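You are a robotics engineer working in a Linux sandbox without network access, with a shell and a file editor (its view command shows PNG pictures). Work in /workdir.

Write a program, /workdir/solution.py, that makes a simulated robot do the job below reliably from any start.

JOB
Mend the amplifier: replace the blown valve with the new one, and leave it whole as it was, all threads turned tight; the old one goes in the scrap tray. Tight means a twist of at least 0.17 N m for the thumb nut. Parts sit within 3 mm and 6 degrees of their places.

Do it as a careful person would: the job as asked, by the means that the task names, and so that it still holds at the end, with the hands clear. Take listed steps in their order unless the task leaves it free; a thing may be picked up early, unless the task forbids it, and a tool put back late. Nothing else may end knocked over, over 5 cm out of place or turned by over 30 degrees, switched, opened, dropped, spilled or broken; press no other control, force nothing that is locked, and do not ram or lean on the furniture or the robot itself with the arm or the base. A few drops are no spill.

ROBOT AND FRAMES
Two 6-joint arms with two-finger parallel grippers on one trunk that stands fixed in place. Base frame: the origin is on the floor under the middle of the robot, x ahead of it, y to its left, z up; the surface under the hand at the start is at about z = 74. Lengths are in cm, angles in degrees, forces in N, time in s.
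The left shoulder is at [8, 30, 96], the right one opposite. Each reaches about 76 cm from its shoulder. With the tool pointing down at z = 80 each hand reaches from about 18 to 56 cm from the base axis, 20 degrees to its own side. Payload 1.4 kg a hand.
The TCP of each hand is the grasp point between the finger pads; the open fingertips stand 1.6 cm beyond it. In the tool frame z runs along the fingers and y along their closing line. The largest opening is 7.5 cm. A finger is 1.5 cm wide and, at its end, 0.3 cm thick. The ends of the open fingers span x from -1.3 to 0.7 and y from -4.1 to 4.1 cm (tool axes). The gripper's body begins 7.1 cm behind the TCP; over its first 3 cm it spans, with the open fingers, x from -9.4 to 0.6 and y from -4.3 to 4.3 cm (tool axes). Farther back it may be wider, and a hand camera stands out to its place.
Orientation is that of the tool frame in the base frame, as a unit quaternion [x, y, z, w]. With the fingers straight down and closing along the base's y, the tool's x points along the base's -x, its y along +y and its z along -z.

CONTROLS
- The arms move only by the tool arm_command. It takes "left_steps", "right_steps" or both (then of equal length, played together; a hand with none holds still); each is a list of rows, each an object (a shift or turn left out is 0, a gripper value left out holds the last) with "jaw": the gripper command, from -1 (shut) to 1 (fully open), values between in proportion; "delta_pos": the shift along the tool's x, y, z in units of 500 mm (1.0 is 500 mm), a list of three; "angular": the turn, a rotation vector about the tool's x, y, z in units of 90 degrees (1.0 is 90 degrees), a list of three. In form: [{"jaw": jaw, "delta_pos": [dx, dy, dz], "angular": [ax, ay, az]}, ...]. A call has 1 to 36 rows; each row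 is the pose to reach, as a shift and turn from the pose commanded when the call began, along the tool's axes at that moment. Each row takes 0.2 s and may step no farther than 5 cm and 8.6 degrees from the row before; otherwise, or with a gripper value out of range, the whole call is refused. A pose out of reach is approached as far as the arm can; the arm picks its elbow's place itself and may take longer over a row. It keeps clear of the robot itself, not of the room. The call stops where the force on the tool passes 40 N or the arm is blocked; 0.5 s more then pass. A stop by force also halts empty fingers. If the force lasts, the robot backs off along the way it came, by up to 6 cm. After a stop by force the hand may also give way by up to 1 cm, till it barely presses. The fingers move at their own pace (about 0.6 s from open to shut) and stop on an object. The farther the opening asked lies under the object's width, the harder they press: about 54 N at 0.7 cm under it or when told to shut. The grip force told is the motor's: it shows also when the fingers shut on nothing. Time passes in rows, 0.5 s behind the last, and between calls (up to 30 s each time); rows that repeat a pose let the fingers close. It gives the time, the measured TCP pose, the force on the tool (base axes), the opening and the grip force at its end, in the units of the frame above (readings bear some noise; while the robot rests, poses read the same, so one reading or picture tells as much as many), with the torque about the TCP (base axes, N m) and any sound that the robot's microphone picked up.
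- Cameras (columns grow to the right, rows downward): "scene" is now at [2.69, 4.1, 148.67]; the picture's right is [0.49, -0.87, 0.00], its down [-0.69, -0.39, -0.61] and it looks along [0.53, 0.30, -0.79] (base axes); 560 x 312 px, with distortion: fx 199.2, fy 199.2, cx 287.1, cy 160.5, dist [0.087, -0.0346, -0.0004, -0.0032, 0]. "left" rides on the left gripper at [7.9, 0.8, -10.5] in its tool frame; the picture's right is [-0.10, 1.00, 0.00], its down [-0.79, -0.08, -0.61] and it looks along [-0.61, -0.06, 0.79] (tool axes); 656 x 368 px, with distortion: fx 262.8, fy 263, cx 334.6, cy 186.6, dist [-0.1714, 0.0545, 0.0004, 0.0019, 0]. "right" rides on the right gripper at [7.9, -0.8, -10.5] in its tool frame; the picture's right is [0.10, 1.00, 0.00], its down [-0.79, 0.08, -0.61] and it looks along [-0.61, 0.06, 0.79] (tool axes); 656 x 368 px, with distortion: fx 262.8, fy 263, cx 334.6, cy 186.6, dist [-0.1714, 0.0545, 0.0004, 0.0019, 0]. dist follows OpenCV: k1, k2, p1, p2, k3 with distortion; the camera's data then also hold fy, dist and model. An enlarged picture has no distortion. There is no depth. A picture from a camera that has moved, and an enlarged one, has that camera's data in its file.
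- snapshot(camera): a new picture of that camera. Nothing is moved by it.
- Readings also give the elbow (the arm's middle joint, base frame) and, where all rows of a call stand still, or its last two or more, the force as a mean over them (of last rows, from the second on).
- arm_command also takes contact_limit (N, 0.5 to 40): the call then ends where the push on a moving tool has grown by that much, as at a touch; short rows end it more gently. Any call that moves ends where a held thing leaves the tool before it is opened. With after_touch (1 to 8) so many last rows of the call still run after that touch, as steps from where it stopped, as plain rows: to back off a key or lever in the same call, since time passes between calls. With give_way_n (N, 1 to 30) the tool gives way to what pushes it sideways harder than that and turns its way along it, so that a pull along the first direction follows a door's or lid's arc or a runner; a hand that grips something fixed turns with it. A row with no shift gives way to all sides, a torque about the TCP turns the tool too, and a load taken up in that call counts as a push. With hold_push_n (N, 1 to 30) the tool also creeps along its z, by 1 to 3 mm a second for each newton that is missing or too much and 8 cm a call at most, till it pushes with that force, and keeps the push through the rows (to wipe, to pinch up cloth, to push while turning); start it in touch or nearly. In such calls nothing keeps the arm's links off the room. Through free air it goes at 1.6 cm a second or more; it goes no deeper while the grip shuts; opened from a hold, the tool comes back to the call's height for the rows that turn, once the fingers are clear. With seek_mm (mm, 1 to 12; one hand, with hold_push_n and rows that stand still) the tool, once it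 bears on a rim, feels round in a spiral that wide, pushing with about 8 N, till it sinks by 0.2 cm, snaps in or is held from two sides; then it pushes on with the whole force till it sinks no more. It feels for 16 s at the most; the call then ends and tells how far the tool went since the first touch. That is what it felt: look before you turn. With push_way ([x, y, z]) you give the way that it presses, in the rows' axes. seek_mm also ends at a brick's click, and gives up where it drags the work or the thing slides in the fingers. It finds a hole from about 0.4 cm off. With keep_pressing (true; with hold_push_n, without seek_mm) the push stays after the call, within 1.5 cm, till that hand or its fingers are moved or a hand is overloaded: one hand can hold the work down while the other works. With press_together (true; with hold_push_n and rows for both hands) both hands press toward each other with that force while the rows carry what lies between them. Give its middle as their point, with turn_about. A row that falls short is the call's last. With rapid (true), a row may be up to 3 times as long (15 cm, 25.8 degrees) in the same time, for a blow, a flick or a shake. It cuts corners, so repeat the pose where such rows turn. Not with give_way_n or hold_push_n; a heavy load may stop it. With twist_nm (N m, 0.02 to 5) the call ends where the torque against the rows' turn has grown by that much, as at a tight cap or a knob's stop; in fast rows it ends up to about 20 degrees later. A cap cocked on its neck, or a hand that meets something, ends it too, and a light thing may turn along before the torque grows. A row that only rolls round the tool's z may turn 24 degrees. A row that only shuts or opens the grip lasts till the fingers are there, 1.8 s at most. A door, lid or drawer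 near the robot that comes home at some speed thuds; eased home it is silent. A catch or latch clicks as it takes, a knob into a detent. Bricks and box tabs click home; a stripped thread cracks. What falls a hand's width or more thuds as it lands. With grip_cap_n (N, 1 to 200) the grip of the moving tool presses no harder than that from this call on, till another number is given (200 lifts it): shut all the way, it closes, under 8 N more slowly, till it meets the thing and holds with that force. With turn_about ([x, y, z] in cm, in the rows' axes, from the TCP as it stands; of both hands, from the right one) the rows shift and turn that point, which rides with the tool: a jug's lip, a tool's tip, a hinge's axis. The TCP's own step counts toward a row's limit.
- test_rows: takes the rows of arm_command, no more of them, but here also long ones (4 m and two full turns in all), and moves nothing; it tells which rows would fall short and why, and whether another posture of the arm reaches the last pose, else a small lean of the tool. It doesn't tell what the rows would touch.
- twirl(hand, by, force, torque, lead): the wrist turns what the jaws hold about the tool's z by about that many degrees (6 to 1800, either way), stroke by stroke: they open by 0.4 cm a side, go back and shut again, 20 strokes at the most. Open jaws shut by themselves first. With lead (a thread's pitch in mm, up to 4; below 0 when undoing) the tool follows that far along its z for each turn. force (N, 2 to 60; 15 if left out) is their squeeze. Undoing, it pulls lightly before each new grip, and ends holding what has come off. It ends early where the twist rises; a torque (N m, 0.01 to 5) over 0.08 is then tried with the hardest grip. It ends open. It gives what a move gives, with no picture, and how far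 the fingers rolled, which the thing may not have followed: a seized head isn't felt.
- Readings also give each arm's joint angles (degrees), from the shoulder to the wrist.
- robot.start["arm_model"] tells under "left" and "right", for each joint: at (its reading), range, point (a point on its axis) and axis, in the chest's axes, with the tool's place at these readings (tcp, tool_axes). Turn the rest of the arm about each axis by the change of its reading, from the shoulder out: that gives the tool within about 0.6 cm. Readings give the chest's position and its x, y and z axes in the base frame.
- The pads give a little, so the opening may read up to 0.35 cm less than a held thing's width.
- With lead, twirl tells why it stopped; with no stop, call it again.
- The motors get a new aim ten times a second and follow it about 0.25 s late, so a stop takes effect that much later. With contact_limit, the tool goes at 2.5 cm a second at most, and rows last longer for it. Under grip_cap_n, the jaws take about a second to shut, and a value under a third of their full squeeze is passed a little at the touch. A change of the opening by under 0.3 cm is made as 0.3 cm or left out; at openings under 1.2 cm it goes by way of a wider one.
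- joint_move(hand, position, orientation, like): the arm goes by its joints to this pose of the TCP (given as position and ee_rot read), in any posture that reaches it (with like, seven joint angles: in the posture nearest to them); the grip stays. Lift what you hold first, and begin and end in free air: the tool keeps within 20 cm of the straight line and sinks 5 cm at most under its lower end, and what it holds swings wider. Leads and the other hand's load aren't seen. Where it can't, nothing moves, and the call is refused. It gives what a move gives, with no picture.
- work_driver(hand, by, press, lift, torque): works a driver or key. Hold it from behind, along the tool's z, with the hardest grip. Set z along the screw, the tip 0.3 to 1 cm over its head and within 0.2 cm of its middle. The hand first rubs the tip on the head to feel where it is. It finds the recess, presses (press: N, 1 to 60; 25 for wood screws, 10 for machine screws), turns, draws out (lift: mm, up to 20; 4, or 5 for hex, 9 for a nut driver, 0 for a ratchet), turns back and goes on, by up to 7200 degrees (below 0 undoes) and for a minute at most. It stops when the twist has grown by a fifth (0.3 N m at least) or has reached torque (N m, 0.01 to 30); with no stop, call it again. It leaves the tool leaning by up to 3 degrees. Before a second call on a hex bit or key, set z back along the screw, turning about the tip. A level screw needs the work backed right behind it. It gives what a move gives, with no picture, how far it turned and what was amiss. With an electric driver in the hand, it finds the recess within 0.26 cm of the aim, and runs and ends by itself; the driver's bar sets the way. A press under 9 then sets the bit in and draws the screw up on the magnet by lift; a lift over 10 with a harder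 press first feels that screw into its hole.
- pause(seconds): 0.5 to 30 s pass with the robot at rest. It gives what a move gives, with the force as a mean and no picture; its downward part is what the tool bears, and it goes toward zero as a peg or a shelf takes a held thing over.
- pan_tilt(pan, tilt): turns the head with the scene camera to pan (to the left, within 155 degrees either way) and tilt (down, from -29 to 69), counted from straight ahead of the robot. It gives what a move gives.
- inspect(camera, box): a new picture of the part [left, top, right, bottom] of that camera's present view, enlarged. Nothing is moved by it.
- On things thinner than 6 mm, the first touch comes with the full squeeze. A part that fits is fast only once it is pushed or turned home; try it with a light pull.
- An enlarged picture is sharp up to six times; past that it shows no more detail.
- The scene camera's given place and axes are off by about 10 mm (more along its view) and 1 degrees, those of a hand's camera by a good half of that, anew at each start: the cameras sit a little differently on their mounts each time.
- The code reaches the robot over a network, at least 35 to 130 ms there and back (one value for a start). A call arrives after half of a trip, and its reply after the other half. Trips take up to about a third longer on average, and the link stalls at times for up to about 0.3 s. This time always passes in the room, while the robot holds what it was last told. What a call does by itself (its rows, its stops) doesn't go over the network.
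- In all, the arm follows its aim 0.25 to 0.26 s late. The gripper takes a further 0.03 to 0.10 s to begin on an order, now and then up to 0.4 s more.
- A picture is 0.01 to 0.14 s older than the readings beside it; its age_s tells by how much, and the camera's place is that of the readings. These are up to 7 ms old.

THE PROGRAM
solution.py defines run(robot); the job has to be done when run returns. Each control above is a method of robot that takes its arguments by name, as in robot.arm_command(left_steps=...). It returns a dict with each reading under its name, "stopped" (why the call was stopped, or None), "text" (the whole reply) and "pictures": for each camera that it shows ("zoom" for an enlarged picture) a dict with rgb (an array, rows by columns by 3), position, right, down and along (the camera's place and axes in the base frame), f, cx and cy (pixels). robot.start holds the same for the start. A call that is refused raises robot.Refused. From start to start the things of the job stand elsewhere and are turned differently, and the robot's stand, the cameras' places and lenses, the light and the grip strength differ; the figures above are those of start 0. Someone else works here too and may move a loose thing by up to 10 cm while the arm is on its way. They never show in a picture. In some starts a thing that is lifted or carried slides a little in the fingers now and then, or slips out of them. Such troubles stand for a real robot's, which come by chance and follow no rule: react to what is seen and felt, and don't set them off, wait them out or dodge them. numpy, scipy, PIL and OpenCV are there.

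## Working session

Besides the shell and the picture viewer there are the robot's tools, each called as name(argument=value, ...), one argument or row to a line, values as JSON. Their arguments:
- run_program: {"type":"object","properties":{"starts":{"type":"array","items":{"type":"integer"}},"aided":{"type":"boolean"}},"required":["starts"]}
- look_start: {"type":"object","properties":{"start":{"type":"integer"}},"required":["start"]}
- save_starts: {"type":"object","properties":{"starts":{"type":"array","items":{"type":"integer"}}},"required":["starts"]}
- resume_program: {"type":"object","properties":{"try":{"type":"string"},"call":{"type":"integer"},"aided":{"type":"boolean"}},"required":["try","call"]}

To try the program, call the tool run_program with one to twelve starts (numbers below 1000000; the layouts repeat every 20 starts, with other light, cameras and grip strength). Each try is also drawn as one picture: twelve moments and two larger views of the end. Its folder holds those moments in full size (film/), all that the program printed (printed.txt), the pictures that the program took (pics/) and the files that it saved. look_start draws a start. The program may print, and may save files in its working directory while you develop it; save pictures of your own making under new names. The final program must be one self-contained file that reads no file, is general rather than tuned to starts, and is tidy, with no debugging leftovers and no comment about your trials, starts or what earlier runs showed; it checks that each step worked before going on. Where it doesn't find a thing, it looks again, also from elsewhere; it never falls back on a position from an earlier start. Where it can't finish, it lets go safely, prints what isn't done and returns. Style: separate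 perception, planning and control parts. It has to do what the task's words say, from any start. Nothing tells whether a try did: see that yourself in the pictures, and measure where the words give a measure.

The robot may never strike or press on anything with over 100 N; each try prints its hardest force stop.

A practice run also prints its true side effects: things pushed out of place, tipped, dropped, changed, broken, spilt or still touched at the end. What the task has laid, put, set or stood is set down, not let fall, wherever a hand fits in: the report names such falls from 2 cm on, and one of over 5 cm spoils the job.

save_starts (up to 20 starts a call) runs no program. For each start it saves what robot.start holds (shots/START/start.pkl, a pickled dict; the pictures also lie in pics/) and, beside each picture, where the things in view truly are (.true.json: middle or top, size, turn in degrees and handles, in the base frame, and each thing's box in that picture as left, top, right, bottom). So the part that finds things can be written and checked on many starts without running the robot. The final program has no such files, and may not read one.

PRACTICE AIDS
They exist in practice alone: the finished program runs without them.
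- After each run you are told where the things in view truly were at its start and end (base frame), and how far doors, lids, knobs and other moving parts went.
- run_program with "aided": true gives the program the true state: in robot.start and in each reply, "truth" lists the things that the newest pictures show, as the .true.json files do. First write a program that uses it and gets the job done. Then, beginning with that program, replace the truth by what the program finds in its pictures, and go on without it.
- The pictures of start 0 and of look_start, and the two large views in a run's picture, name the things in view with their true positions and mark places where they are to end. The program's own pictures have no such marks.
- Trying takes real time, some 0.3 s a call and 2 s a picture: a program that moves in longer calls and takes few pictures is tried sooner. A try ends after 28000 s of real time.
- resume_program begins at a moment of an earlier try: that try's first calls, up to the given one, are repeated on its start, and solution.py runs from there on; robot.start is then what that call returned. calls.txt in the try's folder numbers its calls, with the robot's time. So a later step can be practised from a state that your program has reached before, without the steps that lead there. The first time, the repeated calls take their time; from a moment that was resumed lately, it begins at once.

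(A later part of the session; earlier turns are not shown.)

run_program(
  starts=[195,196,197,198,199,204,210,211,212,213,214,200],
  aided=true,
)

```text
start 195: the program ran to its end; ended at 1364 s after 949 calls; force stops 0; side effects: none; picture: runs/046_start195/film.png
truly, at the start (base frame, cm): valve amplifier middle [51.2, -24.5, 82.6], turned -138.0 degrees; guard cage middle [48.7, -21.7, 85.7], turned -138.0 degrees; new valve middle [32.3, -45.1, 75.5], turned 144.0 degrees; valve shield middle [48.7, -21.7, 83.8], turned -138.0 degrees; thumb nut middle [53.8, -17.1, 90.6], turned -138.0 degrees; thumb nut middle [43.6, -26.2, 90.6], turned -138.0 degrees; scrap tray top [22.6, -44.9, 74.4], turned 45.0 degrees; scrap tray middle [22.6, -44.9, 75.5], turned -135.0 degrees; valve stand middle [41.7, -44.1, 74.9], turned -120.0 degrees; white jack socket middle [11.2, -67.6, 74.7], turned -135.0 degrees
truly, at the end (base frame, cm): valve amplifier middle [51.2, -24.5, 82.6], turned -138.0 degrees; guard cage middle [48.7, -21.7, 85.7], turned -138.0 degrees; valve shield middle [48.7, -21.7, 83.8], turned -143.0 degrees; thumb nut middle [53.8, -17.1, 90.6], turned -83.0 degrees; thumb nut middle [43.6, -26.2, 90.6], turned 146.0 degrees; blown valve middle [22.8, -45.2, 76.0], turned 176.0 degrees; scrap tray top [22.4, -44.8, 74.4], turned 46.0 degrees; scrap tray middle [22.4, -44.8, 75.5], turned -134.0 degrees; white jack socket middle [11.2, -67.6, 74.7], turned -135.0 degrees; valve stand middle [41.7, -44.1, 74.9], turned -120.0 degrees; black jack socket middle [15.2, -72.0, 74.7], turned -135.0 degrees; blue potentiometer middle [6.7, -72.1, 75.7], turned -135.0 degrees; red potentiometer middle [11.0, -76.3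, 75.7], turned -135.0 degrees; circuit board middle [0.7, -75.9, 75.6], turned -135.0 degrees; parts rest middle [0.7, -75.9, 74.6], turned -135.0 degrees; foot switch middle [8.3, -83.5, 76.0], turned -135.0 degrees
While fitting the new valve: the new valve does not go on.
While fitting the new valve: the new valve does not go on.
undone: [] time 1363.3

start 196: the program ran to its end; ended at 1069 s after 682 calls; force stops 0; side effects: none; picture: runs/046_start196/film.png
truly, at the start (base frame, cm): valve amplifier middle [46.9, 31.2, 82.6], turned -71.0 degrees; keeper bar middle [43.3, 30.0, 88.6], turned -71.0 degrees; guard cage middle [43.3, 30.0, 85.7], turned -71.0 degrees; new valve middle [56.3, 12.0, 75.5], turned 111.0 degrees; valve shield middle [43.3, 30.0, 83.8], turned -71.0 degrees; thumb nut middle [41.1, 36.4, 90.6], turned -71.0 degrees; thumb nut middle [45.4, 23.5, 90.6], turned -71.0 degrees; scrap tray top [41.9, 2.0, 74.4], turned -30.0 degrees; transistor middle [44.7, -30.0, 74.7], turned -90.0 degrees; transistor middle [38.7, -36.2, 74.7], turned -90.0 degrees; yellow potentiometer middle [44.7, -36.2, 75.7], turned -90.0 degrees; white jack socket middle [50.7, -29.8, 74.7], turned -90.0 degrees; blue potentiometer middle [50.7, -36.2, 75.7], turned -90.0 degrees; pedal battery middle [37.7, -43.2, 74.8], turned -90.0 degrees; circuit board middle [49.2, -43.2, 75.6], turned -90.0 degrees; parts rest middle [49.2, -43.2, 74.6], turned -90.0 degrees
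truly, at the end (base frame, cm): valve amplifier middle [46.9, 31.2, 82.6], turned -71.0 degrees; keeper bar middle [43.4, 29.9, 88.6], turned -71.0 degrees; guard cage middle [43.3, 30.0, 85.7], turned -71.0 degrees; new valve middle [43.3, 30.0, 83.5], turned -162.0 degrees; valve shield middle [43.3, 30.0, 83.8], turned -71.0 degrees; thumb nut middle [41.1, 36.4, 90.6], turned 163.0 degrees; thumb nut middle [45.4, 23.5, 90.6], turned -104.0 degrees; blown valve middle [41.1, 3.0, 75.9], turned 111.0 degrees; scrap tray top [41.9, 2.0, 74.4], turned -30.0 degrees; pedal battery middle [37.7, -43.2, 74.8], turned -90.0 degrees; pedal base middle [49.2, -54.0, 75.0], turned -90.0 degrees; pedal cover middle [49.2, -64.8, 75.5], turned -90.0 degrees; circuit board middle [49.2, -43.2, 75.6], turned -90.0 degrees; yellow potentiometer middle [44.7, -36.2, 75.7], turned -90.0 degrees; parts rest middle [49.2, -43.2, 74.6], turned -90.0 degrees; blue potentiometer middle [50.7, -36.2, 75.7], turned -90.0 degrees
undone: [] time 1068.7

start 197: the program ran to its end; ended at 1088 s after 717 calls; force stops 0; side effects: none; picture: runs/046_start197/film.png
truly, at the start (base frame, cm): valve amplifier middle [48.8, 21.2, 82.6], turned -52.0 degrees; guard cage middle [45.8, 18.8, 85.7], turned -52.0 degrees; new valve middle [40.3, 7.8, 75.5], turned -102.0 degrees; valve shield middle [45.8, 18.8, 83.8], turned -52.0 degrees; thumb nut middle [41.6, 24.1, 90.6], turned -52.0 degrees; thumb nut middle [50.0, 13.5, 90.6], turned -52.0 degrees; scrap tray top [62.2, -6.4, 74.4], turned -34.0 degrees; scrap tray middle [62.2, -6.4, 75.5], turned 146.0 degrees; leaflet middle [73.4, 33.1, 87.3], turned -60.0 degrees; transistor middle [81.2, -33.6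, 74.7], turned -45.0 degrees; transistor middle [81.1, -25.0, 74.7], turned -45.0 degrees
truly, at the end (base frame, cm): valve amplifier middle [48.8, 21.2, 82.6], turned -52.0 degrees; guard cage middle [45.7, 18.8, 85.7], turned -51.0 degrees; new valve middle [45.8, 18.8, 83.5], turned -44.0 degrees; valve shield middle [45.8, 18.8, 83.8], turned -51.0 degrees; thumb nut middle [41.6, 24.1, 90.6], turned -111.0 degrees; thumb nut middle [50.0, 13.5, 90.6], turned -135.0 degrees; blown valve middle [63.0, -7.1, 76.0], turned 56.0 degrees; scrap tray top [62.2, -6.4, 74.4], turned -34.0 degrees
undone: [] time 1088.1

start 198: the program ran to its end; ended at 1125 s after 751 calls; force stops 0; side effects: none; picture: runs/046_start198/film.png
truly, at the start (base frame, cm): valve amplifier middle [48.3, 14.2, 82.6], turned -68.0 degrees; guard cage middle [44.8, 12.8, 85.7], turned -68.0 degrees; new valve middle [67.4, 2.4, 75.5], turned 148.0 degrees; valve shield middle [44.8, 12.8, 83.8], turned -68.0 degrees; thumb nut middle [42.3, 19.1, 90.6], turned -68.0 degrees; thumb nut middle [47.3, 6.5, 90.6], turned -68.0 degrees; scrap tray top [49.4, -12.3, 74.4], turned 157.0 degrees; transistor middle [49.7, -40.0, 74.7], turned -90.0 degrees; transistor middle [43.7, -46.2, 74.7], turned -90.0 degrees; yellow potentiometer middle [49.7, -46.2, 75.7], turned -90.0 degrees; scrap tray middle [49.4, -12.3, 75.5], turned -23.0 degrees; blue potentiometer middle [55.7, -46.2, 75.7], turned -90.0 degrees; pedal battery middle [42.7, -53.2, 74.8], turned -90.0 degrees; valve stand middle [61.7, -15.2, 74.9], turned -90.0 degrees; circuit board middle [54.2, -53.2, 75.6], turned -90.0 degrees; parts rest middle [54.2, -53.2, 74.6], turned -90.0 degrees
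truly, at the end (base frame, cm): valve amplifier middle [48.3, 14.2, 82.6], turned -68.0 degrees; guard cage middle [44.7, 12.8, 85.7], turned -68.0 degrees; valve shield middle [44.8, 12.8, 83.8], turned -63.0 degrees; thumb nut middle [42.3, 19.1, 90.6], turned -94.0 degrees; thumb nut middle [47.3, 6.5, 90.6], turned -81.0 degrees; blown valve middle [49.9, -12.8, 76.0], turned 68.0 degrees; scrap tray top [49.4, -12.3, 74.4], turned 157.0 degrees; pedal battery middle [42.7, -53.2, 74.8], turned -90.0 degrees; transistor middle [43.7, -46.2, 74.7], turned -90.0 degrees; yellow potentiometer middle [49.7, -46.2, 75.7], turned -90.0 degrees; circuit board middle [54.2, -53.2, 75.6], turned -90.0 degrees; transistor middle [49.7, -40.0, 74.7], turned -90.0 degrees; parts rest middle [54.2, -53.2, 74.6], turned -90.0 degrees; pedal base middle [54.2, -64.0, 75.0], turned -90.0 degrees; blue potentiometer middle [55.7, -46.2, 75.7], turned -90.0 degrees
undone: [] time 1124.6

start 199: the program ran to its end; ended at 1344 s after 896 calls; force stops 0; side effects: none; picture: runs/046_start199/film.png
truly, at the start (base frame, cm): valve amplifier middle [46.9, 10.2, 82.6], turned -85.0 degrees; guard cage middle [43.1, 9.9, 85.7], turned -85.0 degrees; new valve middle [72.8, -22.0, 75.6], turned -169.0 degrees; valve shield middle [43.1, 9.9, 83.8], turned -85.0 degrees; thumb nut middle [42.5, 16.7, 90.6], turned -85.0 degrees; thumb nut middle [43.7, 3.1, 90.6], turned -85.0 degrees; scrap tray top [61.2, -14.5, 74.4], turned -27.0 degrees; scrap tray middle [61.2, -14.5, 75.5], turned 153.0 degrees; leaflet middle [74.7, 27.0, 87.3], turned -56.0 degrees; valve stand middle [79.1, -13.1, 74.9], turned -45.0 degrees
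truly, at the end (base frame, cm): valve amplifier middle [46.9, 10.2, 82.6], turned -85.0 degrees; guard cage middle [43.0, 9.9, 85.7], turned -85.0 degrees; new valve middle [43.1, 9.9, 83.5], turned -51.0 degrees; valve shield middle [43.1, 9.9, 83.8], turned -85.0 degrees; thumb nut middle [42.5, 16.7, 90.6], turned -158.0 degrees; thumb nut middle [43.7, 3.1, 90.6], turned -123.0 degrees; blown valve middle [61.1, -15.8, 76.0], turned -118.0 degrees; scrap tray top [61.2, -14.5, 74.4], turned -27.0 degrees
While fitting the new valve: the robot refused arm_command: row 1 steps farther than a row can; nothing moved.
While tightening a thumb nut: the fingers missed the thumb nut.
While tightening a thumb nut: found no way to move the left hand there.
undone: [] time 1343.3

start 204: the program ran to its end; ended at 1062 s after 780 calls; force stops 0; side effects: none; picture: runs/046_start204/film.png
truly, at the start (base frame, cm): valve amplifier middle [47.0, -12.7, 82.6], turned -173.0 degrees; guard cage middle [46.6, -9.0, 85.7], turned -173.0 degrees; new valve middle [42.4, -36.1, 75.6], turned -168.0 degrees; valve shield middle [46.6, -9.0, 83.8], turned -173.0 degrees; thumb nut middle [53.4, -8.2, 90.6], turned -173.0 degrees; thumb nut middle [39.8, -9.7, 90.6], turned -173.0 degrees; scrap tray top [22.6, -30.8, 74.4], turned 45.0 degrees; valve stand middle [32.9, -40.2, 74.9], turned -135.0 degrees; scrap tray middle [22.6, -30.8, 75.5], turned -135.0 degrees; leaflet middle [67.1, -39.8, 87.3], turned -142.0 degrees; black jack socket middle [15.2, -57.9, 74.7], turned -135.0 degrees; white jack socket middle [11.2, -53.4, 74.7], turned -135.0 degrees; red potentiometer middle [11.0, -62.2, 75.7], turned -135.0 degrees; blue potentiometer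 middle [6.7, -57.9, 75.7], turned -135.0 degrees
truly, at the end (base frame, cm): valve amplifier middle [47.0, -12.7, 82.6], turned -173.0 degrees; guard cage middle [46.7, -8.9, 85.7], turned -173.0 degrees; valve shield middle [46.6, -9.0, 83.8], turned -177.0 degrees; thumb nut middle [39.8, -9.7, 90.6], turned -167.0 degrees; blown valve middle [21.5, -30.0, 75.9], turned -8.0 degrees; scrap tray top [22.6, -30.7, 74.4], turned 45.0 degrees; black jack socket middle [15.2, -57.9, 74.7], turned -135.0 degrees; valve stand middle [32.9, -40.2, 74.9], turned -135.0 degrees; foot switch middle [8.3, -69.4, 76.0], turned -135.0 degrees; yellow potentiometer middle [2.5, -53.7, 75.7], turned -135.0 degrees; circuit board middle [0.7, -61.8, 75.6], turned -135.0 degrees; parts rest middle [0.7, -61.8, 74.6], turned -135.0 degrees; scrap tray middle [22.6, -30.7, 75.5], turned -135.0 degrees; leaflet middle [13.1, -89.5, 87.3], turned -135.0 degrees; pedal base middle [-6.9, -69.4, 75.0], turned -135.0 degrees
While taking off the thumb nut: the right arm was stopped (stopped in row 7 (right hand): the held thing left the tool; the commanded pose is now the measured one).
While picking up the thumb nut: found no way to get at the thumb nut.
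While picking up the thumb nut: found no way to get at the thumb nut.
While picking up the thumb nut: found no way to get at the thumb nut.
While picking up the thumb nut: found no way to get at the thumb nut.
While picking up the thumb nut: found no way to get at the thumb nut.
While picking up the thumb nut: found no way to get at the thumb nut.
While tightening a thumb nut: found no way to get at the thumb nut.
While tightening a thumb nut: found no way to get at the thumb nut.
enough

start 210: the program ran to its end; ended at 1082 s after 730 calls; force stops 0; side effects: none; picture: runs/046_start210/film.png
truly, at the start (base frame, cm): valve amplifier middle [47.3, -28.7, 82.6], turned -149.0 degrees; guard cage middle [45.3, -25.4, 85.7], turned -149.0 degrees; valve shield middle [45.3, -25.4, 83.8], turned -149.0 degrees; thumb nut middle [51.1, -21.9, 90.6], turned -149.0 degrees; thumb nut middle [39.5, -29.0, 90.6], turned -149.0 degrees; scrap tray top [26.1, -48.4, 74.4], turned 45.0 degrees; scrap tray middle [26.1, -48.4, 75.5], turned -135.0 degrees; valve stand middle [36.4, -57.9, 74.9], turned -135.0 degrees
truly, at the end (base frame, cm): valve amplifier middle [47.2, -28.7, 82.6], turned -149.0 degrees; guard cage middle [45.3, -25.4, 85.7], turned -148.0 degrees; valve shield middle [45.3, -25.4, 83.8], turned -149.0 degrees; thumb nut middle [51.1, -21.9, 90.6], turned 156.0 degrees; thumb nut middle [39.5, -29.0, 90.6], turned 176.0 degrees; blown valve middle [26.6, -48.6, 76.0], turned 115.0 degrees; scrap tray top [26.1, -48.4, 74.4], turned 45.0 degrees; scrap tray middle [26.1, -48.4, 75.5], turned -135.0 degrees; valve stand middle [36.4, -57.9, 74.9], turned -135.0 degrees; white jack socket middle [14.7, -71.1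, 74.7], turned -135.0 degrees; black jack socket middle [18.8, -75.6, 74.7], turned -135.0 degrees; yellow potentiometer middle [6.0, -71.3, 75.7], turned -135.0 degrees; blue potentiometer middle [10.3, -75.6, 75.7], turned -135.0 degrees; red potentiometer middle [14.5, -79.8, 75.7], turned -135.0 degrees; circuit board middle [4.2, -79.5, 75.6], turned -135.0 degrees; parts rest middle [4.2, -79.5, 74.6], turned -135.0 degrees
undone: [] time 1081.9

start 211: the program ran to its end; ended at 882 s after 611 calls; force stops 0; side effects: none; picture: runs/046_start211/film.png
truly, at the start (base frame, cm): valve amplifier middle [44.9, 8.7, 82.6], turned -73.0 degrees; guard cage middle [41.3, 7.6, 85.7], turned -73.0 degrees; new valve middle [63.6, 16.9, 75.5], turned 119.0 degrees; valve shield middle [41.3, 7.6, 83.8], turned -73.0 degrees; thumb nut middle [39.3, 14.1, 90.6], turned -73.0 degrees; thumb nut middle [43.3, 1.1, 90.6], turned -73.0 degrees; scrap tray top [62.6, -9.3, 74.4], turned 135.0 degrees; scrap tray middle [62.6, -9.3, 75.5], turned -45.0 degrees; leaflet middle [77.7, 32.1, 87.3], turned -50.0 degrees; transistor middle [81.2, -33.6, 74.7], turned -45.0 degrees; transistor middle [81.1, -25.0, 74.7], turned -45.0 degrees
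truly, at the end (base frame, cm): valve amplifier middle [44.9, 8.7, 82.6], turned -73.0 degrees; guard cage middle [41.4, 7.5, 85.7], turned -73.0 degrees; new valve middle [41.3, 7.6, 83.5], turned 58.0 degrees; valve shield middle [41.3, 7.6, 83.8], turned -73.0 degrees; thumb nut middle [48.9, 30.3, 74.6], turned -132.0 degrees; thumb nut middle [30.0, 22.6, 74.6], turned 95.0 degrees; blown valve middle [63.2, -9.7, 76.0], turned 84.0 degrees; scrap tray top [62.6, -9.3, 74.4], turned 135.0 degrees
While tightening a thumb nut: found no way to turn the thumb nut.
While tightening a thumb nut: found no way to turn the thumb nut.
While tightening a thumb nut: found no way to turn the thumb nut.
While tightening a thumb nut: found no way to turn the thumb nut.
While tightening a thumb nut: found no way to turn the thumb nut.
While tightening a thumb nut: found no way to turn the thumb nut.
undone: ['tightening a thumb nut', 'tightening a thumb nut', 'checking the amplifier'] time 882.2

start 212: the program ran to its end; ended at 1102 s after 771 calls; force stops 0; side effects: none; picture: runs/046_start212/film.png
truly, at the start (base frame, cm): valve amplifier middle [47.6, 15.2, 82.6], turned -69.0 degrees; guard cage middle [44.0, 13.9, 85.7], turned -69.0 degrees; new valve middle [64.6, -3.5, 75.5], turned -141.0 degrees; valve shield middle [44.0, 13.9, 83.8], turned -69.0 degrees; thumb nut middle [41.6, 20.2, 90.6], turned -69.0 degrees; thumb nut middle [46.4, 7.5, 90.6], turned -69.0 degrees; scrap tray top [69.7, -16.3, 74.4], turned 135.0 degrees; scrap tray middle [69.7, -16.3, 75.5], turned -45.0 degrees; leaflet middle [76.6, 29.9, 87.3], turned -35.0 degrees
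truly, at the end (base frame, cm): valve amplifier middle [47.6, 15.2, 82.6], turned -69.0 degrees; guard cage middle [44.1, 13.8, 85.7], turned -69.0 degrees; valve shield middle [44.0, 13.9, 83.8], turned -69.0 degrees; thumb nut middle [41.6, 20.2, 90.6], turned 85.0 degrees; thumb nut middle [46.4, 7.5, 90.6], turned -146.0 degrees; blown valve middle [70.5, -16.2, 76.0], turned -97.0 degrees; scrap tray top [69.7, -16.3, 74.4], turned 135.0 degrees
undone: [] time 1101.4

start 213: the program ran to its end; ended at 1100 s after 712 calls; force stops 0; side effects: none; picture: runs/046_start213/film.png
truly, at the start (base frame, cm): valve amplifier middle [46.6, 26.5, 82.6], turned -71.0 degrees; guard cage middle [43.0, 25.2, 85.7], turned -71.0 degrees; new valve middle [44.4, 5.4, 75.5], turned -139.0 degrees; valve shield middle [43.0, 25.2, 83.8], turned -71.0 degrees; thumb nut middle [45.2, 18.8, 90.6], turned -71.0 degrees; scrap tray top [42.7, -5.8, 74.4], turned 90.0 degrees; transistor middle [44.7, -30.0, 74.7], turned -90.0 degrees; transistor middle [38.7, -36.2, 74.7], turned -90.0 degrees; yellow potentiometer middle [44.7, -36.2, 75.7], turned -90.0 degrees; white jack socket middle [50.7, -29.8, 74.7], turned -90.0 degrees; blue potentiometer middle [50.7, -36.2, 75.7], turned -90.0 degrees; pedal battery middle [37.7, -43.2, 74.8], turned -90.0 degrees; circuit board middle [49.2, -43.2, 75.6], turned -90.0 degrees; parts rest middle [49.2, -43.2, 74.6], turned -90.0 degrees; black jack socket middle [56.7, -30.2, 74.7], turned -90.0 degrees; red potentiometer middle [56.7, -36.2, 75.7], turned -90.0 degrees
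truly, at the end (base frame, cm): valve amplifier middle [46.6, 26.5, 82.6], turned -71.0 degrees; guard cage middle [43.1, 25.2, 85.7], turned -71.0 degrees; new valve middle [43.0, 25.2, 83.5], turned -151.0 degrees; valve shield middle [43.0, 25.2, 83.8], turned -71.0 degrees; thumb nut middle [40.8, 31.7, 90.6], turned -67.0 degrees; thumb nut middle [45.2, 18.8, 90.6], turned -172.0 degrees; blown valve middle [42.6, -5.7, 76.0], turned -30.0 degrees; scrap tray top [42.7, -5.8, 74.4], turned 90.0 degrees; pedal battery middle [37.7, -43.2, 74.8], turned -90.0 degrees; pedal base middle [49.2, -54.0, 75.0], turned -90.0 degrees; pedal cover middle [49.2, -64.8, 75.5], turned -90.0 degrees; circuit board middle [49.2, -43.2, 75.6], turned -90.0 degrees; yellow potentiometer middle [44.7, -36.2, 75.7], turned -90.0 degrees; parts rest middle [49.2, -43.2, 74.6], turned -90.0 degrees; blue potentiometer middle [50.7, -36.2, 75.7], turned -90.0 degrees
While fitting the keeper bar: the keeper bar is not where it was.
undone: [] time 1099.1

start 214: the program ran to its end; ended at 1302 s after 861 calls; force stops 0; side effects: none; picture: runs/046_start214/film.png
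truly, at the start (base frame, cm): valve amplifier middle [49.1, 7.7, 82.6], turned -109.0 degrees; guard cage middle [45.5, 9.0, 85.7], turned -109.0 degrees; new valve middle [65.2, 1.6, 75.6], turned -99.0 degrees; valve shield middle [45.5, 9.0, 83.8], turned -109.0 degrees; thumb nut middle [47.8, 15.4, 90.6], turned -109.0 degrees; thumb nut middle [43.3, 2.6, 90.6], turned -109.0 degrees; scrap tray top [52.7, -15.8, 74.4], turned 90.0 degrees; transistor middle [48.7, -46.2, 74.7], turned -90.0 degrees; scrap tray middle [52.7, -15.8, 75.5], turned -90.0 degrees; yellow potentiometer middle [54.7, -46.2, 75.7], turned -90.0 degrees; white jack socket middle [60.7, -39.8, 74.7], turned -90.0 degrees; pedal battery middle [47.7, -53.2, 74.8], turned -90.0 degrees; black jack socket middle [66.7, -40.2, 74.7], turned -90.0 degrees; circuit board middle [59.2, -53.2, 75.6], turned -90.0 degrees; parts rest middle [59.2, -53.2, 74.6], turned -90.0 degrees; valve stand middle [66.7, -15.2, 74.9], turned -90.0 degrees
truly, at the end (base frame, cm): valve amplifier middle [49.1, 7.7, 82.6], turned -109.0 degrees; guard cage middle [45.6, 9.0, 85.7], turned -109.0 degrees; valve shield middle [45.5, 9.0, 83.8], turned -109.0 degrees; thumb nut middle [47.8, 15.4, 90.6], turned 43.0 degrees; thumb nut middle [43.3, 2.6, 90.6], turned 26.0 degrees; blown valve middle [53.4, -15.6, 76.0], turned -161.0 degrees; scrap tray top [52.7, -15.8, 74.4], turned 90.0 degrees; pedal battery middle [47.7, -53.2, 74.8], turned -90.0 degrees; transistor middle [48.7, -46.2, 74.7], turned -90.0 degrees; yellow potentiometer middle [54.7, -46.2, 75.7], turned -90.0 degrees; transistor middle [54.7, -40.0, 74.7], turned -90.0 degrees; circuit board middle [59.2, -53.2, 75.6], turned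 -90.0 degrees; parts rest middle [59.2, -53.2, 74.6], turned -90.0 degrees
While fitting the new valve: the new valve does not go on.
undone: [] time 1301.5

start 200: the program ran to its end; ended at 1150 s after 751 calls; force stops 0; side effects: none; picture: runs/046_start200/film.png
truly, at the start (base frame, cm): valve amplifier middle [47.5, 13.7, 82.6], turned -83.0 degrees; guard cage middle [43.8, 13.2, 85.7], turned -83.0 degrees; new valve middle [65.1, 4.6, 75.5], turned -152.0 degrees; valve shield middle [43.7, 13.2, 83.8], turned -83.0 degrees; thumb nut middle [43.0, 20.0, 90.6], turned -83.0 degrees; thumb nut middle [44.5, 6.5, 90.6], turned -83.0 degrees; scrap tray top [50.8, -8.6, 74.4], turned -76.0 degrees; transistor middle [49.7, -35.0, 74.7], turned -90.0 degrees; transistor middle [43.7, -41.2, 74.7], turned -90.0 degrees; yellow potentiometer middle [49.7, -41.2, 75.7], turned -90.0 degrees; white jack socket middle [55.7, -34.8, 74.7], turned -90.0 degrees; pedal battery middle [42.7, -48.2, 74.8], turned -90.0 degrees; black jack socket middle [61.7, -35.2, 74.7], turned -90.0 degrees; circuit board middle [54.2, -48.2, 75.6], turned -90.0 degrees; parts rest middle [54.2, -48.2, 74.6], turned -90.0 degrees; scrap tray middle [50.8, -8.6, 75.5], turned 104.0 degrees
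truly, at the end (base frame, cm): valve amplifier middle [47.5, 13.7, 82.6], turned -83.0 degrees; guard cage middle [43.8, 13.3, 85.7], turned -83.0 degrees; valve shield middle [43.7, 13.3, 83.8], turned -84.0 degrees; thumb nut middle [43.0, 20.0, 90.6], turned 114.0 degrees; thumb nut middle [44.5, 6.5, 90.6], turned -110.0 degrees; blown valve middle [50.6, -8.6, 76.0], turned -176.0 degrees; scrap tray top [50.8, -8.6, 74.4], turned -76.0 degrees; pedal battery middle [42.7, -48.2, 74.8], turned -90.0 degrees; transistor middle [43.7, -41.2, 74.7], turned -90.0 degrees; yellow potentiometer middle [49.7, -41.2, 75.7], turned -90.0 degrees; circuit board middle [54.2, -48.2, 75.6], turned -90.0 degrees; pedal base middle [54.2, -59.0, 75.0], turned -90.0 degrees; parts rest middle [54.2, -48.2, 74.6], turned -90.0 degrees; pedal cover middle [54.2, -69.8, 75.5], turned -90.0 degrees; transistor middle [49.7, -35.0, 74.7], turned -90.0 degrees; blue potentiometer middle [55.7, -41.2, 75.7], turned -90.0 degrees
undone: [] time 1149.4
```

```bash
cd /workdir; for r in 211 199; do echo "=== $r"; grep -n TROUBLE -B9 -A8 runs/046_start$r/trace.txt | cut -c1-190 | head -90; done
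```

```text
=== 211
448- 537  802.5         fit_resting(view537, thumb nut, @[28.9 22.6 73.9], 0.60, 4) -> fit 0.87/230  
449- 537  802.5       seems_moved(left, thumb nut) -> False thumb nut at [28.87 22.64 74.57] err [-1.13  0.34 -0.03] tilt 0.4/0 
450- 540  806.5       close 30 width 2.32 grip 26.5
451- 540  806.5       -> True thumb nut at [28.87 22.64 74.57] err [-1.03  0.44 -0.13] tilt 0.4/0 
452- 540  806.5     lift(left, thumb nut)
453- 542  809.1       raise_clear thumb nut 4.5 lags [0.24 0.15]
454- 542  809.1       ->  thumb nut at [28.53 22.81 78.92] err [-0.97  0.51 -0.08] tilt 0.9/1 
455- 542  809.1     transfer(thumb nut, .) -> l0 cost 9.1  
456- 542  809.1   strokes(thumb nut, l0) -> None  
457: 542  809.1   !! TROUBLE found no way to turn the thumb nut
458- 542  809.1 recover(thumb nut)
459- 542  809.1   back_off()
460- 545  813.5   survey((amplifier), ())
461- 549  814.5       learn scene fit 0.92/572 surprise 1.8
462- 549  814.5     observe_amplifier(view549) -> True  
463- 550  820.0     travel(left, @[ 23.2  54.6 102. ]) -> None  
464- 553  821.1 fit_nut(thumb nut)
465- 553  821.1   bring(thumb nut, ., l0)
466- 553  821.1     transfer(thumb nut, .) -> l0 cost 9.2  
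467- 553  821.1   strokes(thumb nut, l0) -> None  
468: 553  821.1   !! TROUBLE found no way to turn the thumb nut
469- 553  821.1 recover(thumb nut)
470- 553  821.1   back_off()
471- 556  825.3   survey((amplifier), ())
472- 560  826.4       learn scene fit 0.93/597 surprise 1.0
473- 560  826.4     observe_amplifier(view560) -> True  
474- 563  828.2 fit_nut(thumb nut)
475- 563  828.2   bring(thumb nut, ., l0)
476- 563  828.2     transfer(thumb nut, .) -> l0 cost 9.2  
477- 563  828.2   strokes(thumb nut, l0) -> None  
478: 563  828.2   !! TROUBLE found no way to turn the thumb nut
479- 563  828.2 recover(thumb nut)
480- 563  828.2   back_off()
481- 566  832.5   survey((amplifier), ())
482- 570  833.6       learn scene fit 0.93/599 surprise 0.8
483- 570  833.6     observe_amplifier(view570) -> True  
484- 573  835.4 fit_nut(thumb nut)
485- 573  835.4   bring(thumb nut, ., l0)
486- 573  835.4     transfer(thumb nut, .) -> l0 cost 9.2  
487- 573  835.4   strokes(thumb nut, l0) -> None  
488: 573  835.4   !! TROUBLE found no way to turn the thumb nut
489- 573  835.4 recover(thumb nut)
490- 573  835.4   back_off()
491- 576  839.7   survey((amplifier), ())
492- 580  840.8       learn scene fit 0.93/600 surprise 0.7
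493- 580  840.8     observe_amplifier(view580) -> True  
494- 583  842.5 fit_nut(thumb nut)
495- 583  842.5   bring(thumb nut, ., l0)
496- 583  842.5     transfer(thumb nut, .) -> l0 cost 9.2  
497- 583  842.5   strokes(thumb nut, l0) -> None  
498: 583  842.5   !! TROUBLE found no way to turn the thumb nut
499- 583  842.5 recover(thumb nut)
500- 583  842.5   back_off()
501- 586  846.7   survey((amplifier), ())
502- 590  847.8       learn scene fit 0.93/599 surprise 0.6
503- 590  847.8     observe_amplifier(view590) -> True  
504- 593  849.6 fit_nut(thumb nut)
505- 593  849.6   bring(thumb nut, ., l0)
506- 593  849.6     transfer(thumb nut, .) -> l0 cost 9.2  
507- 593  849.6   strokes(thumb nut, l0) -> None  
508: 593  849.6   !! TROUBLE found no way to turn the thumb nut
509- 593  849.6 give_up()
510- 593  849.6   back_off()
511- 596  853.8   take_off(thumb nut)
512- 596  853.8     allot_spots() -> None  cpu 2.8
513- 596  853.8     bring(thumb nut, .)
514- 596  853.8       transfer(thumb nut, .) -> l0 cost 0.5  
515- 597  863.9     travel(left, @[28.8 23.2 80.7]) -> None  
516- 599  865.0       fit_gripped(view599, thumb nut, 0.25, 2.50) -> fit 0.90/212  
=== 199
322- 400  606.2     observe_amplifier(view400) -> True  
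323- 404  612.3     lower (-0.60,0.68) -> [-0.09  0.    0.67] F [2.7 2.9 5.9] [([42.9, 9.3, 84.5], 14)]
324- 405  613.5     ->  new valve at [43.85  9.64 83.4 ] err [ 1.05  0.44 -1.2 ] tilt 0.0/13 
325- 405  613.5   press_home(right, new valve)
326- 406  614.8     close 40 width 2.59 grip 34.2
327- 407  616.6     push 12 moved [-0.39  1.    0.13] [-0.21 -0.18 -0.78] F [1.6 0.9 9.5]
328- 408  618.4     push 21 moved [-0.77  1.85  0.43] [-0.37 -0.4  -1.14] F [ 1.8  2.1 17.6]
329- 409  620.7     !! stopped: stopped in row 6 (right hand): the arm was blocked; the commanded pose is now the measured one
330- 409  620.7     push 27 moved [-0.4   0.24  0.34] [ 0.02 -0.04 -0.57] F [4.7 3.7 1.2]
331: 409  620.7     !! TROUBLE the robot refused arm_command: row 1 steps farther than a row can; nothing moved
332- 409  620.7 recover(new valve)
333- 409  620.7   back_off()
334- 415  632.0     travel(right, @[ 23.2 -54.6 102. ]) -> None  
335- 415  632.0   survey((amplifier), ())
336- 419  633.1       learn scene fit 0.96/478 surprise 1.1
337- 419  633.1     observe_amplifier(view419) -> True  
338- 423  634.7     fit_seated(view423, new valve) -> fit 0.98/71  
339- 423  634.7   find_on_seat(scene, new valve) ->  new valve at [43.82  9.66 83.4 ] err [ 0.72 -0.24 -0.2 ] tilt 0.0/0 
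--
473- 579  843.5   bring(thumb nut, ., l2)
474- 579  843.5     transfer(thumb nut, .) -> l2 cost 0.5  
475- 579  843.5     grasp(thumb nut, l2, @[39.1 -7.  74. ])
476- 580  848.0       travel(left, @[38.7 -7.  80.4], 3.75) -> None  
477- 582  849.1         fit_resting(view582, thumb nut, @[39.1 -7.  74. ], 0.60, 4) -> fit 0.92/221  
478- 582  849.1       sight(thumb nut, left) ->  thumb nut at [38.86 -6.91 74.67] err [ 0.76 -0.21  0.07] tilt 0.2/0 
479- 587  853.0         fit_resting(view587, thumb nut, @[38.9 -6.9 74. ], 0.60, 4) -> fit 0.00/0  
480- 587  853.0       seems_moved(left, thumb nut) -> False thumb nut at [38.86 -6.91 74.67] err [ 5.36 -5.61  0.07] tilt 0.2/0 
481- 592  859.4       close 30 width 0.03 grip 0.0
482: 592  859.4       !! TROUBLE the fingers missed the thumb nut
483- 592  859.4 recover(thumb nut)
484- 592  859.4   back_off()
485- 595  867.7     travel(left, @[ 23.2  54.6 102. ]) -> None  
486- 596  868.7   survey((amplifier), ())
487- 600  869.8       learn scene fit 0.93/639 surprise 1.1
488- 600  869.8     observe_amplifier(view600) -> True  
489- 603  871.5 fit_nut(thumb nut)
490- 603  871.5   bring(thumb nut, ., l2)
--
503- 611  893.9       travel(left, @[33.8 -2.2 79.9], 3.75) -> None  
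504- 613  895.0         fit_resting(view613, thumb nut, @[34.  -1.9 75.3], 0.60, 4) -> fit 0.81/133  
505- 613  895.0       sight(thumb nut, left) ->  thumb nut at [33.99 -1.4  74.66] err [ 0.49 -0.1   0.06] tilt 180.0/0 
506- 616  897.3         fit_resting(view616, thumb nut, @[34.  -1.4 75.3], 0.60, 4) -> fit 0.81/138  
507- 616  897.3       sight(thumb nut, left) ->  thumb nut at [33.99 -1.46 74.66] err [ 0.49 -0.16  0.06] tilt 180.0/0 
508- 620  900.1         fit_resting(view620, thumb nut, @[34.  -1.5 75.3], 0.60, 4) -> fit 0.80/143  
509- 620  900.1       seems_moved(left, thumb nut) -> False thumb nut at [33.99 -1.46 74.66] err [ 0.49 -0.16  0.06] tilt 180.0/0 
510- 625  905.5       close 30 width 2.34 grip 26.9
511- 627  909.0       raise_clear thumb nut 4.5 lags [0.2  0.22]
512: 627  909.0         !! TROUBLE found no way to move the left hand there
513- 627  909.0 recover(thumb nut)
514- 627  909.0   back_off()
515- 630  915.6   survey((amplifier), ())
516- 634  916.7       learn scene fit 0.70/202 surprise 0.6
517- 634  916.7     observe_amplifier(view634) -> True  
518- 636  926.6     travel(left, @[ 23.2  54.6 102. ]) -> None  
519- 637  927.4     travel(right, @[ 23.2 -54.6 102. ]) -> None  
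520- 640  928.5 fit_nut(thumb nut)
```

```bash
cd /workdir/dev && cat p7_plan.py | sed -n 1,400p
```

```text
# =============================================================================
# Planning: grasps
# =============================================================================

def pinch_at(height, heading, tilt):
    """Tool poses that pinch a thing's z axis at a height."""
    return tool_pose(np.multiply.outer(height, UP), heading, tilt) @ shift(-PINCH)


def fingertips_at(height, heading, tilt):
    """Tool poses that pinch a thing's z axis with the fingertips reaching down to a height."""
    tools = pinch_at(0.0, heading, tilt)
    tips = apply(tools, [(0.72, 0, 1.37), (-0.48, 0, 1.55)])
    return raised(tools, height - tips[..., 2].min(-1))


def backed_off(tool, distance):
    """The tool drawn back as steeply as it can be without its fingers sweeping sideways."""
    closing = tool[..., :3, 1]
    return shift(distance * unit(UP - closing[..., 2:] * closing)) @ tool


def valve_grasps():
    rings = ((5.5, np.arange(15, 106, 15)), (4.1, np.arange(45, 106, 15)), (2.1, np.arange(30, 166, 15)))
    return np.concatenate([pinch_at(height, 0, np.r_[tilts, -tilts]) for height, tilts in rings])


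def all_round(heights, headings, steepest, spins):
    """Pinches of a thing's z axis at every tilt, deep and shallow, in rows of those alike but for a spin."""
    grasps = pinch_at(*combinations(heights, headings, np.arange(-steepest, steepest + 1, 5)))
    return turn_z(np.arange(0, 360, 360 / spins)) @ np.concatenate([grasps, grasps @ shift(0, 0, -0.3)])[:, None]


@dataclass
class Handling:
    """How a part is gripped and put on the amplifier."""

    grasps: np.ndarray  # tool poses in the part's frame
    rescues: np.ndarray  # many more of them, for a part that lies badly
    width: float        # between the fingers
    force: float        # of the grip
    lift: float         # rise that frees it from the amplifier
    catches: tuple      # heights over its seat at which it may catch on the way down
    capture: float      # how far off it may be and still go on
    spins: bool = False  # its turn about its own axis does not matter
    snaps: bool = False  # it needs a firm push
    slides: float = 0.0  # below this height it may be slid about to find its way

    @property
    def opening(self):
        return self.width + 1.35


NUT_HANDLING = Handling(fingertips_at(0.35, 0, np.arange(10, 36, 5)), all_round(0.8, 0, 180, 72),
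                        2.4, 30, 4.0, (1.3,), 0.12, spins=True)
CAGE_HANDLINGS = [Handling(pinch_at(11.9, *combinations((heading - 180, heading), np.arange(-30, 41, 10))),
                           all_round(11.9, heading, 55, 2), width, 200, 13.5, (9.6, 1.6), 0.2, slides=3.0)
                  for heading, width in ((90, 4.8), (180, 1.4))]
BAR_HANDLING = Handling(fingertips_at(0.18, *combinations((0, 180), np.arange(-20, 36, 5))), all_round(0.6, 0, 55, 2),
                        1.75, 35, 5.0, (3.1, 1.8), 0.13, slides=4.0)
SHIELD_HANDLING = Handling(pinch_at(7.3, *combinations(np.arange(0, 360, 15), (10, 20, 30))),
                           all_round(6.5, 0, 120, 72), 4.05, 30, 13.0, (2.9, 1.45), 0.25, snaps=True)
VALVE_HANDLING = Handling(valve_grasps(), all_round((2.1, 4.1, 5.8), 0, 150, 72),
                          3.0, 25, 7.5, (1.35,), 0.14, spins=True, snaps=True)
HOVER = 4.5


@dataclass
class Place:
    """The poses that a thing may have somewhere, and the rise that takes it clear of there."""

    poses: np.ndarray
    lift: float = HOVER
    costs: np.ndarray = 0.0
    steepest: float = 180.0


@dataclass
class Hold:
    """A hand with one of a thing's grasps."""

    hand: str
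    grasp: int


@dataclass
class Transfer:
    """The holds that take a thing from one pose to another, and what that costs."""

    holds: list
    start: np.ndarray
    end: np.ndarray
    cost: float


def other_hand(hand):
    return HANDS[1 - HANDS.index(hand)]


def strain(margin):
    """The cost of working near the joints' limits."""
    return np.where(margin > 3, 0.012 * np.maximum(25 - margin, 0) ** 2, np.inf)


def crowding(room):
    """The cost of working near other things."""
    return np.where(room > 0.2, 8 * np.maximum(1.2 - room, 0) ** 2, np.inf)


def brink(table, points):
    """The cost of leaving a thing near the table's edge."""
    return 0.08 * np.maximum(12 - table.lookup(table.inland, points, 0), 0) ** 2


def clearing(world, thing):
    """The rise that takes a thing clear of the amplifier."""
    if world.fitted(thing):
        return thing.handling.lift
    rises = np.arange(HOVER, 15, 0.5)
    centres = apply(inverse(world.chassis.pose) @ raised(thing.pose, rises), thing.balls[:, :3])
    room = np.min([solid.distance(centres) for solid in world.shape(world.chassis)], axis=0) - thing.balls[:, 3]
    return rises[np.argmax(room.min(1) > 0.3)]


def hand_balls(opening):
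    return np.vstack([finger_balls(opening), LINK_BALLS[6]])


def keep_off(radii):
    """How far the centres of balls keep from things. Fingertips may come nearer than the rest."""
    return radii - 0.35 * (radii < 0.45)


def sunk(tools, rows):
    """How much too near the table balls come that ride with the tool."""
    return TABLE + 0.2 - (tools[..., 2, :3] @ rows[:, :3].T + tools[..., 2, 3:] - keep_off(rows[:, 3])).min(-1)


# =============================================================================
# Planning: room and routes
# =============================================================================

class Space:
    """What one arm has to keep clear of."""

    def __init__(self, world, hand, without=(), extra=()):
        self.hand, self.table, self.calibration, self.snags = hand, world.table, world.calibration, world.snags
        self.bodies = [(np.eye(4), TRUNK), *extra] + [
            (thing.pose, thing.bulk) for thing in world.present()
            if thing not in without and thing.carrier is not world.arms[hand]]

    def distance(self, points):
        """How far points are from things other than the table."""
        flat = points.reshape(-1, 3)
        distance = self.table.distance(flat) + 0.3
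        for pose, solids in self.bodies:
            local, corners = apply(inverse(pose), flat), corners_of(solids)
            near = np.flatnonzero(((local > corners.min(0) - 11) & (local < corners.max(0) + 11)).all(1))
            for solid in solids if len(near) else ():
                distance[near] = np.minimum(distance[near], solid.distance(local[near]))
        return distance.reshape(points.shape[:-1])

    def room_at(self, joints, opening, load=np.zeros((0, 4))):
        """The arm's least clearance in each posture."""
        centres, radii = arm_balls(self.hand, joints, opening, load)
        distance = np.minimum(self.distance(centres), centres[..., 2] - TABLE)
        return (distance - keep_off(radii)).min(-1)

    def room(self, tools, opening, load=np.zeros((0, 4))):
        return self.room_at(solve_arm(self.hand, tools)[0], opening, load)

    def room_to_work(self, tools, opening, lift):
        """The least room on the way to each tool pose and away from it."""
        passed = [backed_off(tools, back) for back in (0, 1.5, HOVER)] + [raised(tools, lift)]
        return np.min([self.room(poses, opening) for poses in passed], axis=0)

    def margin(self, tools, lift):
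        passed = (tools, raised(tools, lift), backed_off(tools, min(lift, HOVER)))
        return np.min([self.calibration.margin(self.hand, poses) for poses in passed], axis=0)

    def wariness(self, tools):
        """The cost of trying again where a grasp has gone wrong."""
        return sum(12.0 * ((np.linalg.norm((tools - snag)[..., :3, 3], axis=-1) < 2.5)
                           & ((tools * snag)[..., :3, :3].sum((-2, -1)) > 2.8)) for snag in self.snags)

    def vias(self, ends):
        """Poses to go by: above and behind both ends, and high in front of the shoulder."""
        base = arm_base(self.hand)
        outward = (ends[:, :3, 3] - base) * [1, 1, 0]
        near = [shift(rise * UP - pull * unit(outward)) @ ends
                for pull, rise in zip(*combinations((0, 7, 15), (0, 5, 11, 19))) if pull or rise]
        bearings, reach, rise, tilt = combinations(np.linspace(*bearing(outward), 3), (30, 42), (8, 18), (25, 60))
        high = shift(base) @ turn_z(bearings) @ tool_pose(np.column_stack([reach, 0 * reach, rise]), 0, tilt)
        vias = np.concatenate([*near, ends @ shift(0, 0, -7), high])
        return vias[self.calibration.margin(self.hand, vias) > 2]

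    def route(self, start, goal, opening, load, wanted):
        """Tool poses from start to goal, closer together where there is less room, or None."""
        ends = np.array([start, goal])
        joints = solve_arm(self.hand, np.concatenate([ends, self.vias(ends)]))[0]
        weighted = joints * (0.7, 0.7, 0.6, 0.4, 0.3, 0.2)
        end_room, legs = self.room_at(joints[:2], opening, load), {}

        def leg(a, b):
            count = int(np.linalg.norm(weighted[a] - weighted[b])) + 2
            postures = np.linspace(joints[a], joints[b], count)
            tools, room = arm_frames(self.hand, postures)[-1], self.room_at(postures, opening, load)
            needed = (end_room - 0.25 + 0.12 * cdist(tools[:, :3, 3], ends[:, :3, 3])).min(1)
            return (tools, room) if (room >= np.minimum(wanted, needed)).all() else None

        lengths = cdist(weighted, weighted) + 4
        for _ in range(400):
            previous = dijkstra(lengths, indices=0, return_predecessors=True)[1]
            if previous[1] < 0:
                break
            nodes = [1]
            while nodes[0]:
                nodes.insert(0, previous[nodes[0]])
            for pair in zip(nodes, nodes[1:]):
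                legs[pair] = legs.get(pair) or leg(*pair)
                if legs[pair] is None:
                    lengths[pair] = lengths[pair[::-1]] = np.inf
                    break
            else:
                return [tool for pair in zip(nodes, nodes[1:]) for tool in paced(*legs[pair])]
        return None


def paced(tools, room):
    """Every so many of a path's poses, so that each makes one row."""
    chosen, last = [], tools[0]
    for tool, following, space in zip(tools[1:], tools[2:], room[1:]):
        distance, angle = gap(last, following)
        if distance > np.clip(space, 1.5, 4.6) or angle > 7.8:
            chosen.append(tool)
            last = tool
    return chosen + [tools[-1]]


# =============================================================================
# Planning: passing a valve from hand to hand
# =============================================================================

class HandOvers:
    """Which grasps of a valve can follow each other, and where."""

    SPINS, BACK, COST = np.arange(0, 360, 30), 6.0, 14.0

    def __init__(self, calibration, handling):
        self.calibration, self.handling = calibration, handling
        x, y, z, heading, slope = combinations((33, 41), (-12, 0, 12), (100, 109), self.SPINS, np.arange(15, 180, 30))
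        middles = shift(x, y, z) @ turn_z(heading) @ turn_y(slope) @ shift(0, 0, -4)
        self.poses = middles[:, None] @ turn_z(self.SPINS)
        grasps = handling.grasps
        self.strain = {hand: np.array([self.strain_of(hand, self.poses @ grasp) for grasp in grasps]) for hand in HANDS}
        self.crowding = np.full((len(grasps), len(grasps), len(self.SPINS)), np.inf)
        heights = apply(grasps, PINCH)[:, 2]
        for a, b in np.argwhere(heights[:, None] > heights + 1.9):
            self.crowding[a, b] = crowding(self.room_between(grasps[a], turn_z(self.SPINS) @ grasps[b]) - 0.25)
            self.crowding[b, a] = np.roll(self.crowding[a, b, ::-1], 1)

    def strain_of(self, hand, tools):
        margins = [self.calibration.margin(hand, tools @ shift(0, 0, -back)) for back in (0, self.BACK)]
        return strain(np.minimum(*margins) - 3)

    def room_between(self, first, seconds):
        """The least gap between two hands at the valve, also while either backs away."""
        rows = hand_balls(self.handling.opening - 0.5)
        rooms = []
        for back_a, back_b in ((0, 0), (2.5, 0), (0, 2.5)):
            a = apply(first @ shift(0, 0, -back_a), rows[:, :3])
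            b = apply(seconds @ shift(0, 0, -back_b), rows[:, :3])
            gaps = cdist(b.reshape(-1, 3), a).reshape(len(b), len(a), len(a)) - rows[:, 3] - rows[:, 3:]
            rooms.append(gaps.min((1, 2)))
        return np.min(rooms, axis=0)

    def table(self):
        """The cost of passing between each grasp of the left hand and each of the right."""
        costs = np.full(self.crowding.shape, np.inf)
        for a, b, k in np.argwhere(np.isfinite(self.crowding)):
            both = self.strain["left"][a] + np.roll(self.strain["right"][b], -k, axis=1)
            costs[a, b, k] = np.partition(both.ravel(), 8)[8] + self.crowding[a, b, k] + self.COST
        return costs.min(2)

    def choices(self, giver, taker, in_hand):
        """The giver's poses and the taker's turns about the valve, the best first."""
        costs = self.strain_of(giver.hand, self.poses @ inverse(in_hand))[..., None] + np.stack(
            [np.roll(self.strain[taker.hand][taker.grasp], -k, axis=1) + self.crowding[giver.grasp, taker.grasp, k]
             for k in range(len(self.SPINS))], -1)
        costs += 0.1 * (self.poses[..., 2, 3, None] - 100)
        for index in np.argsort(costs, axis=None)[:min(300, np.isfinite(costs).sum())]:
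            middle, spin, k = np.unravel_index(index, costs.shape)
            yield self.poses[middle, spin], turn_z(self.SPINS[k])


# =============================================================================
# Planning: shifting a thing that lies badly
# =============================================================================

@dataclass
class Rescue:
    """A way to take a thing just as it lies. `grasp` holds once the fingers have squared it."""

    cost: float
    hand: str
    grasp: np.ndarray
    tool: np.ndarray
    opening: float


@dataclass
class Rake:
    """Shut fingers laid over a lying valve. It is to roll against the level direction `out`."""

    hand: str
    tool: np.ndarray
    out: np.ndarray


class Rescuer:
    """Finds how to take a thing that no usual grasp suits, and where to leave it handier."""

    TILTS = np.arange(-35, 76, 5)

    def __init__(self, world, thing, without=()):
        self.world, self.thing, self.handling, self.lift = world, thing, thing.handling, clearing(world, thing)
        self.spaces = {hand: Space(world, hand, [thing, *without]) for hand in HANDS}

    def endings(self, grasps):
        """The thing on the table for each grasp and tilt of the tool, and how far from upright that is."""
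        poses = tool_pose((0, 0, 0), 0, self.TILTS) @ inverse(grasps)[:, None]
        poses = raised(poses, TABLE + 0.3 - apply(poses, corners_of(self.thing.solids))[..., 2].min(-1))
        off = np.abs(angle_between(poses[..., :3, 2], UP)[..., None] - self.thing.slopes)
        costs = np.where(off < 16, (off / 6) ** 2 + self.thing.slopes / 2, np.inf).min(-1)
        return poses, np.where(sunk(poses @ grasps[:, None], hand_balls(self.handling.opening)) < 0, costs, np.inf)

    def pinches(self, hand, skew):
        """The best few rescues by a hand whose fingers are turned by `skew` against the thing."""
        grasps, space, opening = self.handling.rescues, self.spaces[hand], self.handling.opening + 0.04 * abs(skew)
        square = self.thing.pose @ grasps
        points = square[..., :3, :3] @ PINCH + square[..., :3, 3]
        tools = shift(points) @ turn_z(skew) @ shift(-points) @ square
        rises, slants = np.maximum(sunk(tools, hand_balls(opening)) + 0.05, 0), np.abs(tools[..., 2, 1])
        shallow = np.arange(len(grasps)) >= len(grasps) / 2
        costs = (self.endings(grasps[:, 0])[1].min(1) + 2 * shallow)[:, None] + (skew / 7) ** 2
        costs = costs + 12 * slants ** 2 + 15 * rises
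        usable = np.isfinite(costs) & (slants < 0.6) & (rises < 0.55)
        square, tools = (raised(poses[usable], rises[usable]) for poses in (square, tools))
        costs = costs[usable] + strain(space.margin(tools, self.lift)) + space.wariness(tools)
        best = np.argsort(costs)[:min(600, np.isfinite(costs).sum())]
        if not len(best):
            return []
        costs = costs[best] + crowding(space.room_to_work(tools[best], opening, self.lift))
        return [Rescue(costs[i], hand, inverse(self.thing.pose) @ square[best[i]], tools[best[i]], opening)
                for i in np.argsort(costs)[:5] if np.isfinite(costs[i])]

    def rescues(self):
        found = [one for hand in HANDS for skew in (0, -12, 12, -24, 24) for one in self.pinches(hand, skew)]
        return sorted(found, key=lambda one: one.cost)

    def room_on_table(self, hand, points):
        table = self.world.table
        return np.minimum(table.lookup(table.free(), points, 0), self.spaces[hand].distance(points))

    def place(self, hand, grasp):
        """Poses on bare table, with room around them and within easy reach of a hand."""
        table, thing = self.world.table, self.thing
        points = table.points[::3, ::3].reshape(-1, 3)
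        room, away = self.room_on_table(hand, points + 2 * UP), (points - arm_base(hand))[:, :2]
        costs = (0.3 * np.maximum(6 + min(bounding_ball(thing.solids)[1], 6) - room, 0) ** 2 + brink(table, points)
                 + ((np.linalg.norm(away, axis=1) - 43) / 7) ** 2 + 0.15 * np.linalg.norm(points - thing.middle(), axis=1))
        best = np.argsort(np.where(room > 1.5, costs, np.inf))[:min(60, (room > 1.5).sum()):3]
        (poses,), (ending_costs,) = self.endings(grasp[None])
        spot, heading, tilt = combinations(best, np.arange(0, 360, 15), np.flatnonzero(np.isfinite(ending_costs)))
        spot, tilt = spot.astype(int), tilt.astype(int)
        poses = shift(points[spot] - TABLE * UP) @ turn_z(heading) @ poses[tilt]
        room = self.room_on_table(hand, apply(poses, thing.balls[:, :3])).min(1, initial=99) - thing.balls[0, 3]
        # What is still to be stood up is best left with its top toward the arm.
        facing = (poses[:, :2, 2] * unit(away[spot])).sum(1) * (len(thing.slopes) > 1)
        costs = costs[spot] + ending_costs[tilt] + 6 * facing + crowding(room)
        return Place(poses[np.isfinite(costs)], costs=costs[np.isfinite(costs)])


# =============================================================================
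# Planning: the moves of the job
# =============================================================================

class Planner:
    def __init__(self, world):
        self.world, self.calibration = world, world.calibration
        self.spots = {}
        for nut in world.nuts:
            nut.handling = NUT_HANDLING
        world.cage.handling, world.bar.handling, world.shield.handling = CAGE_HANDLINGS[0], BAR_HANDLING, SHIELD_HANDLING
        world.old_valve.handling = world.new_valve.handling = VALVE_HANDLING

    @cached_property
    def hand_overs(self):
```

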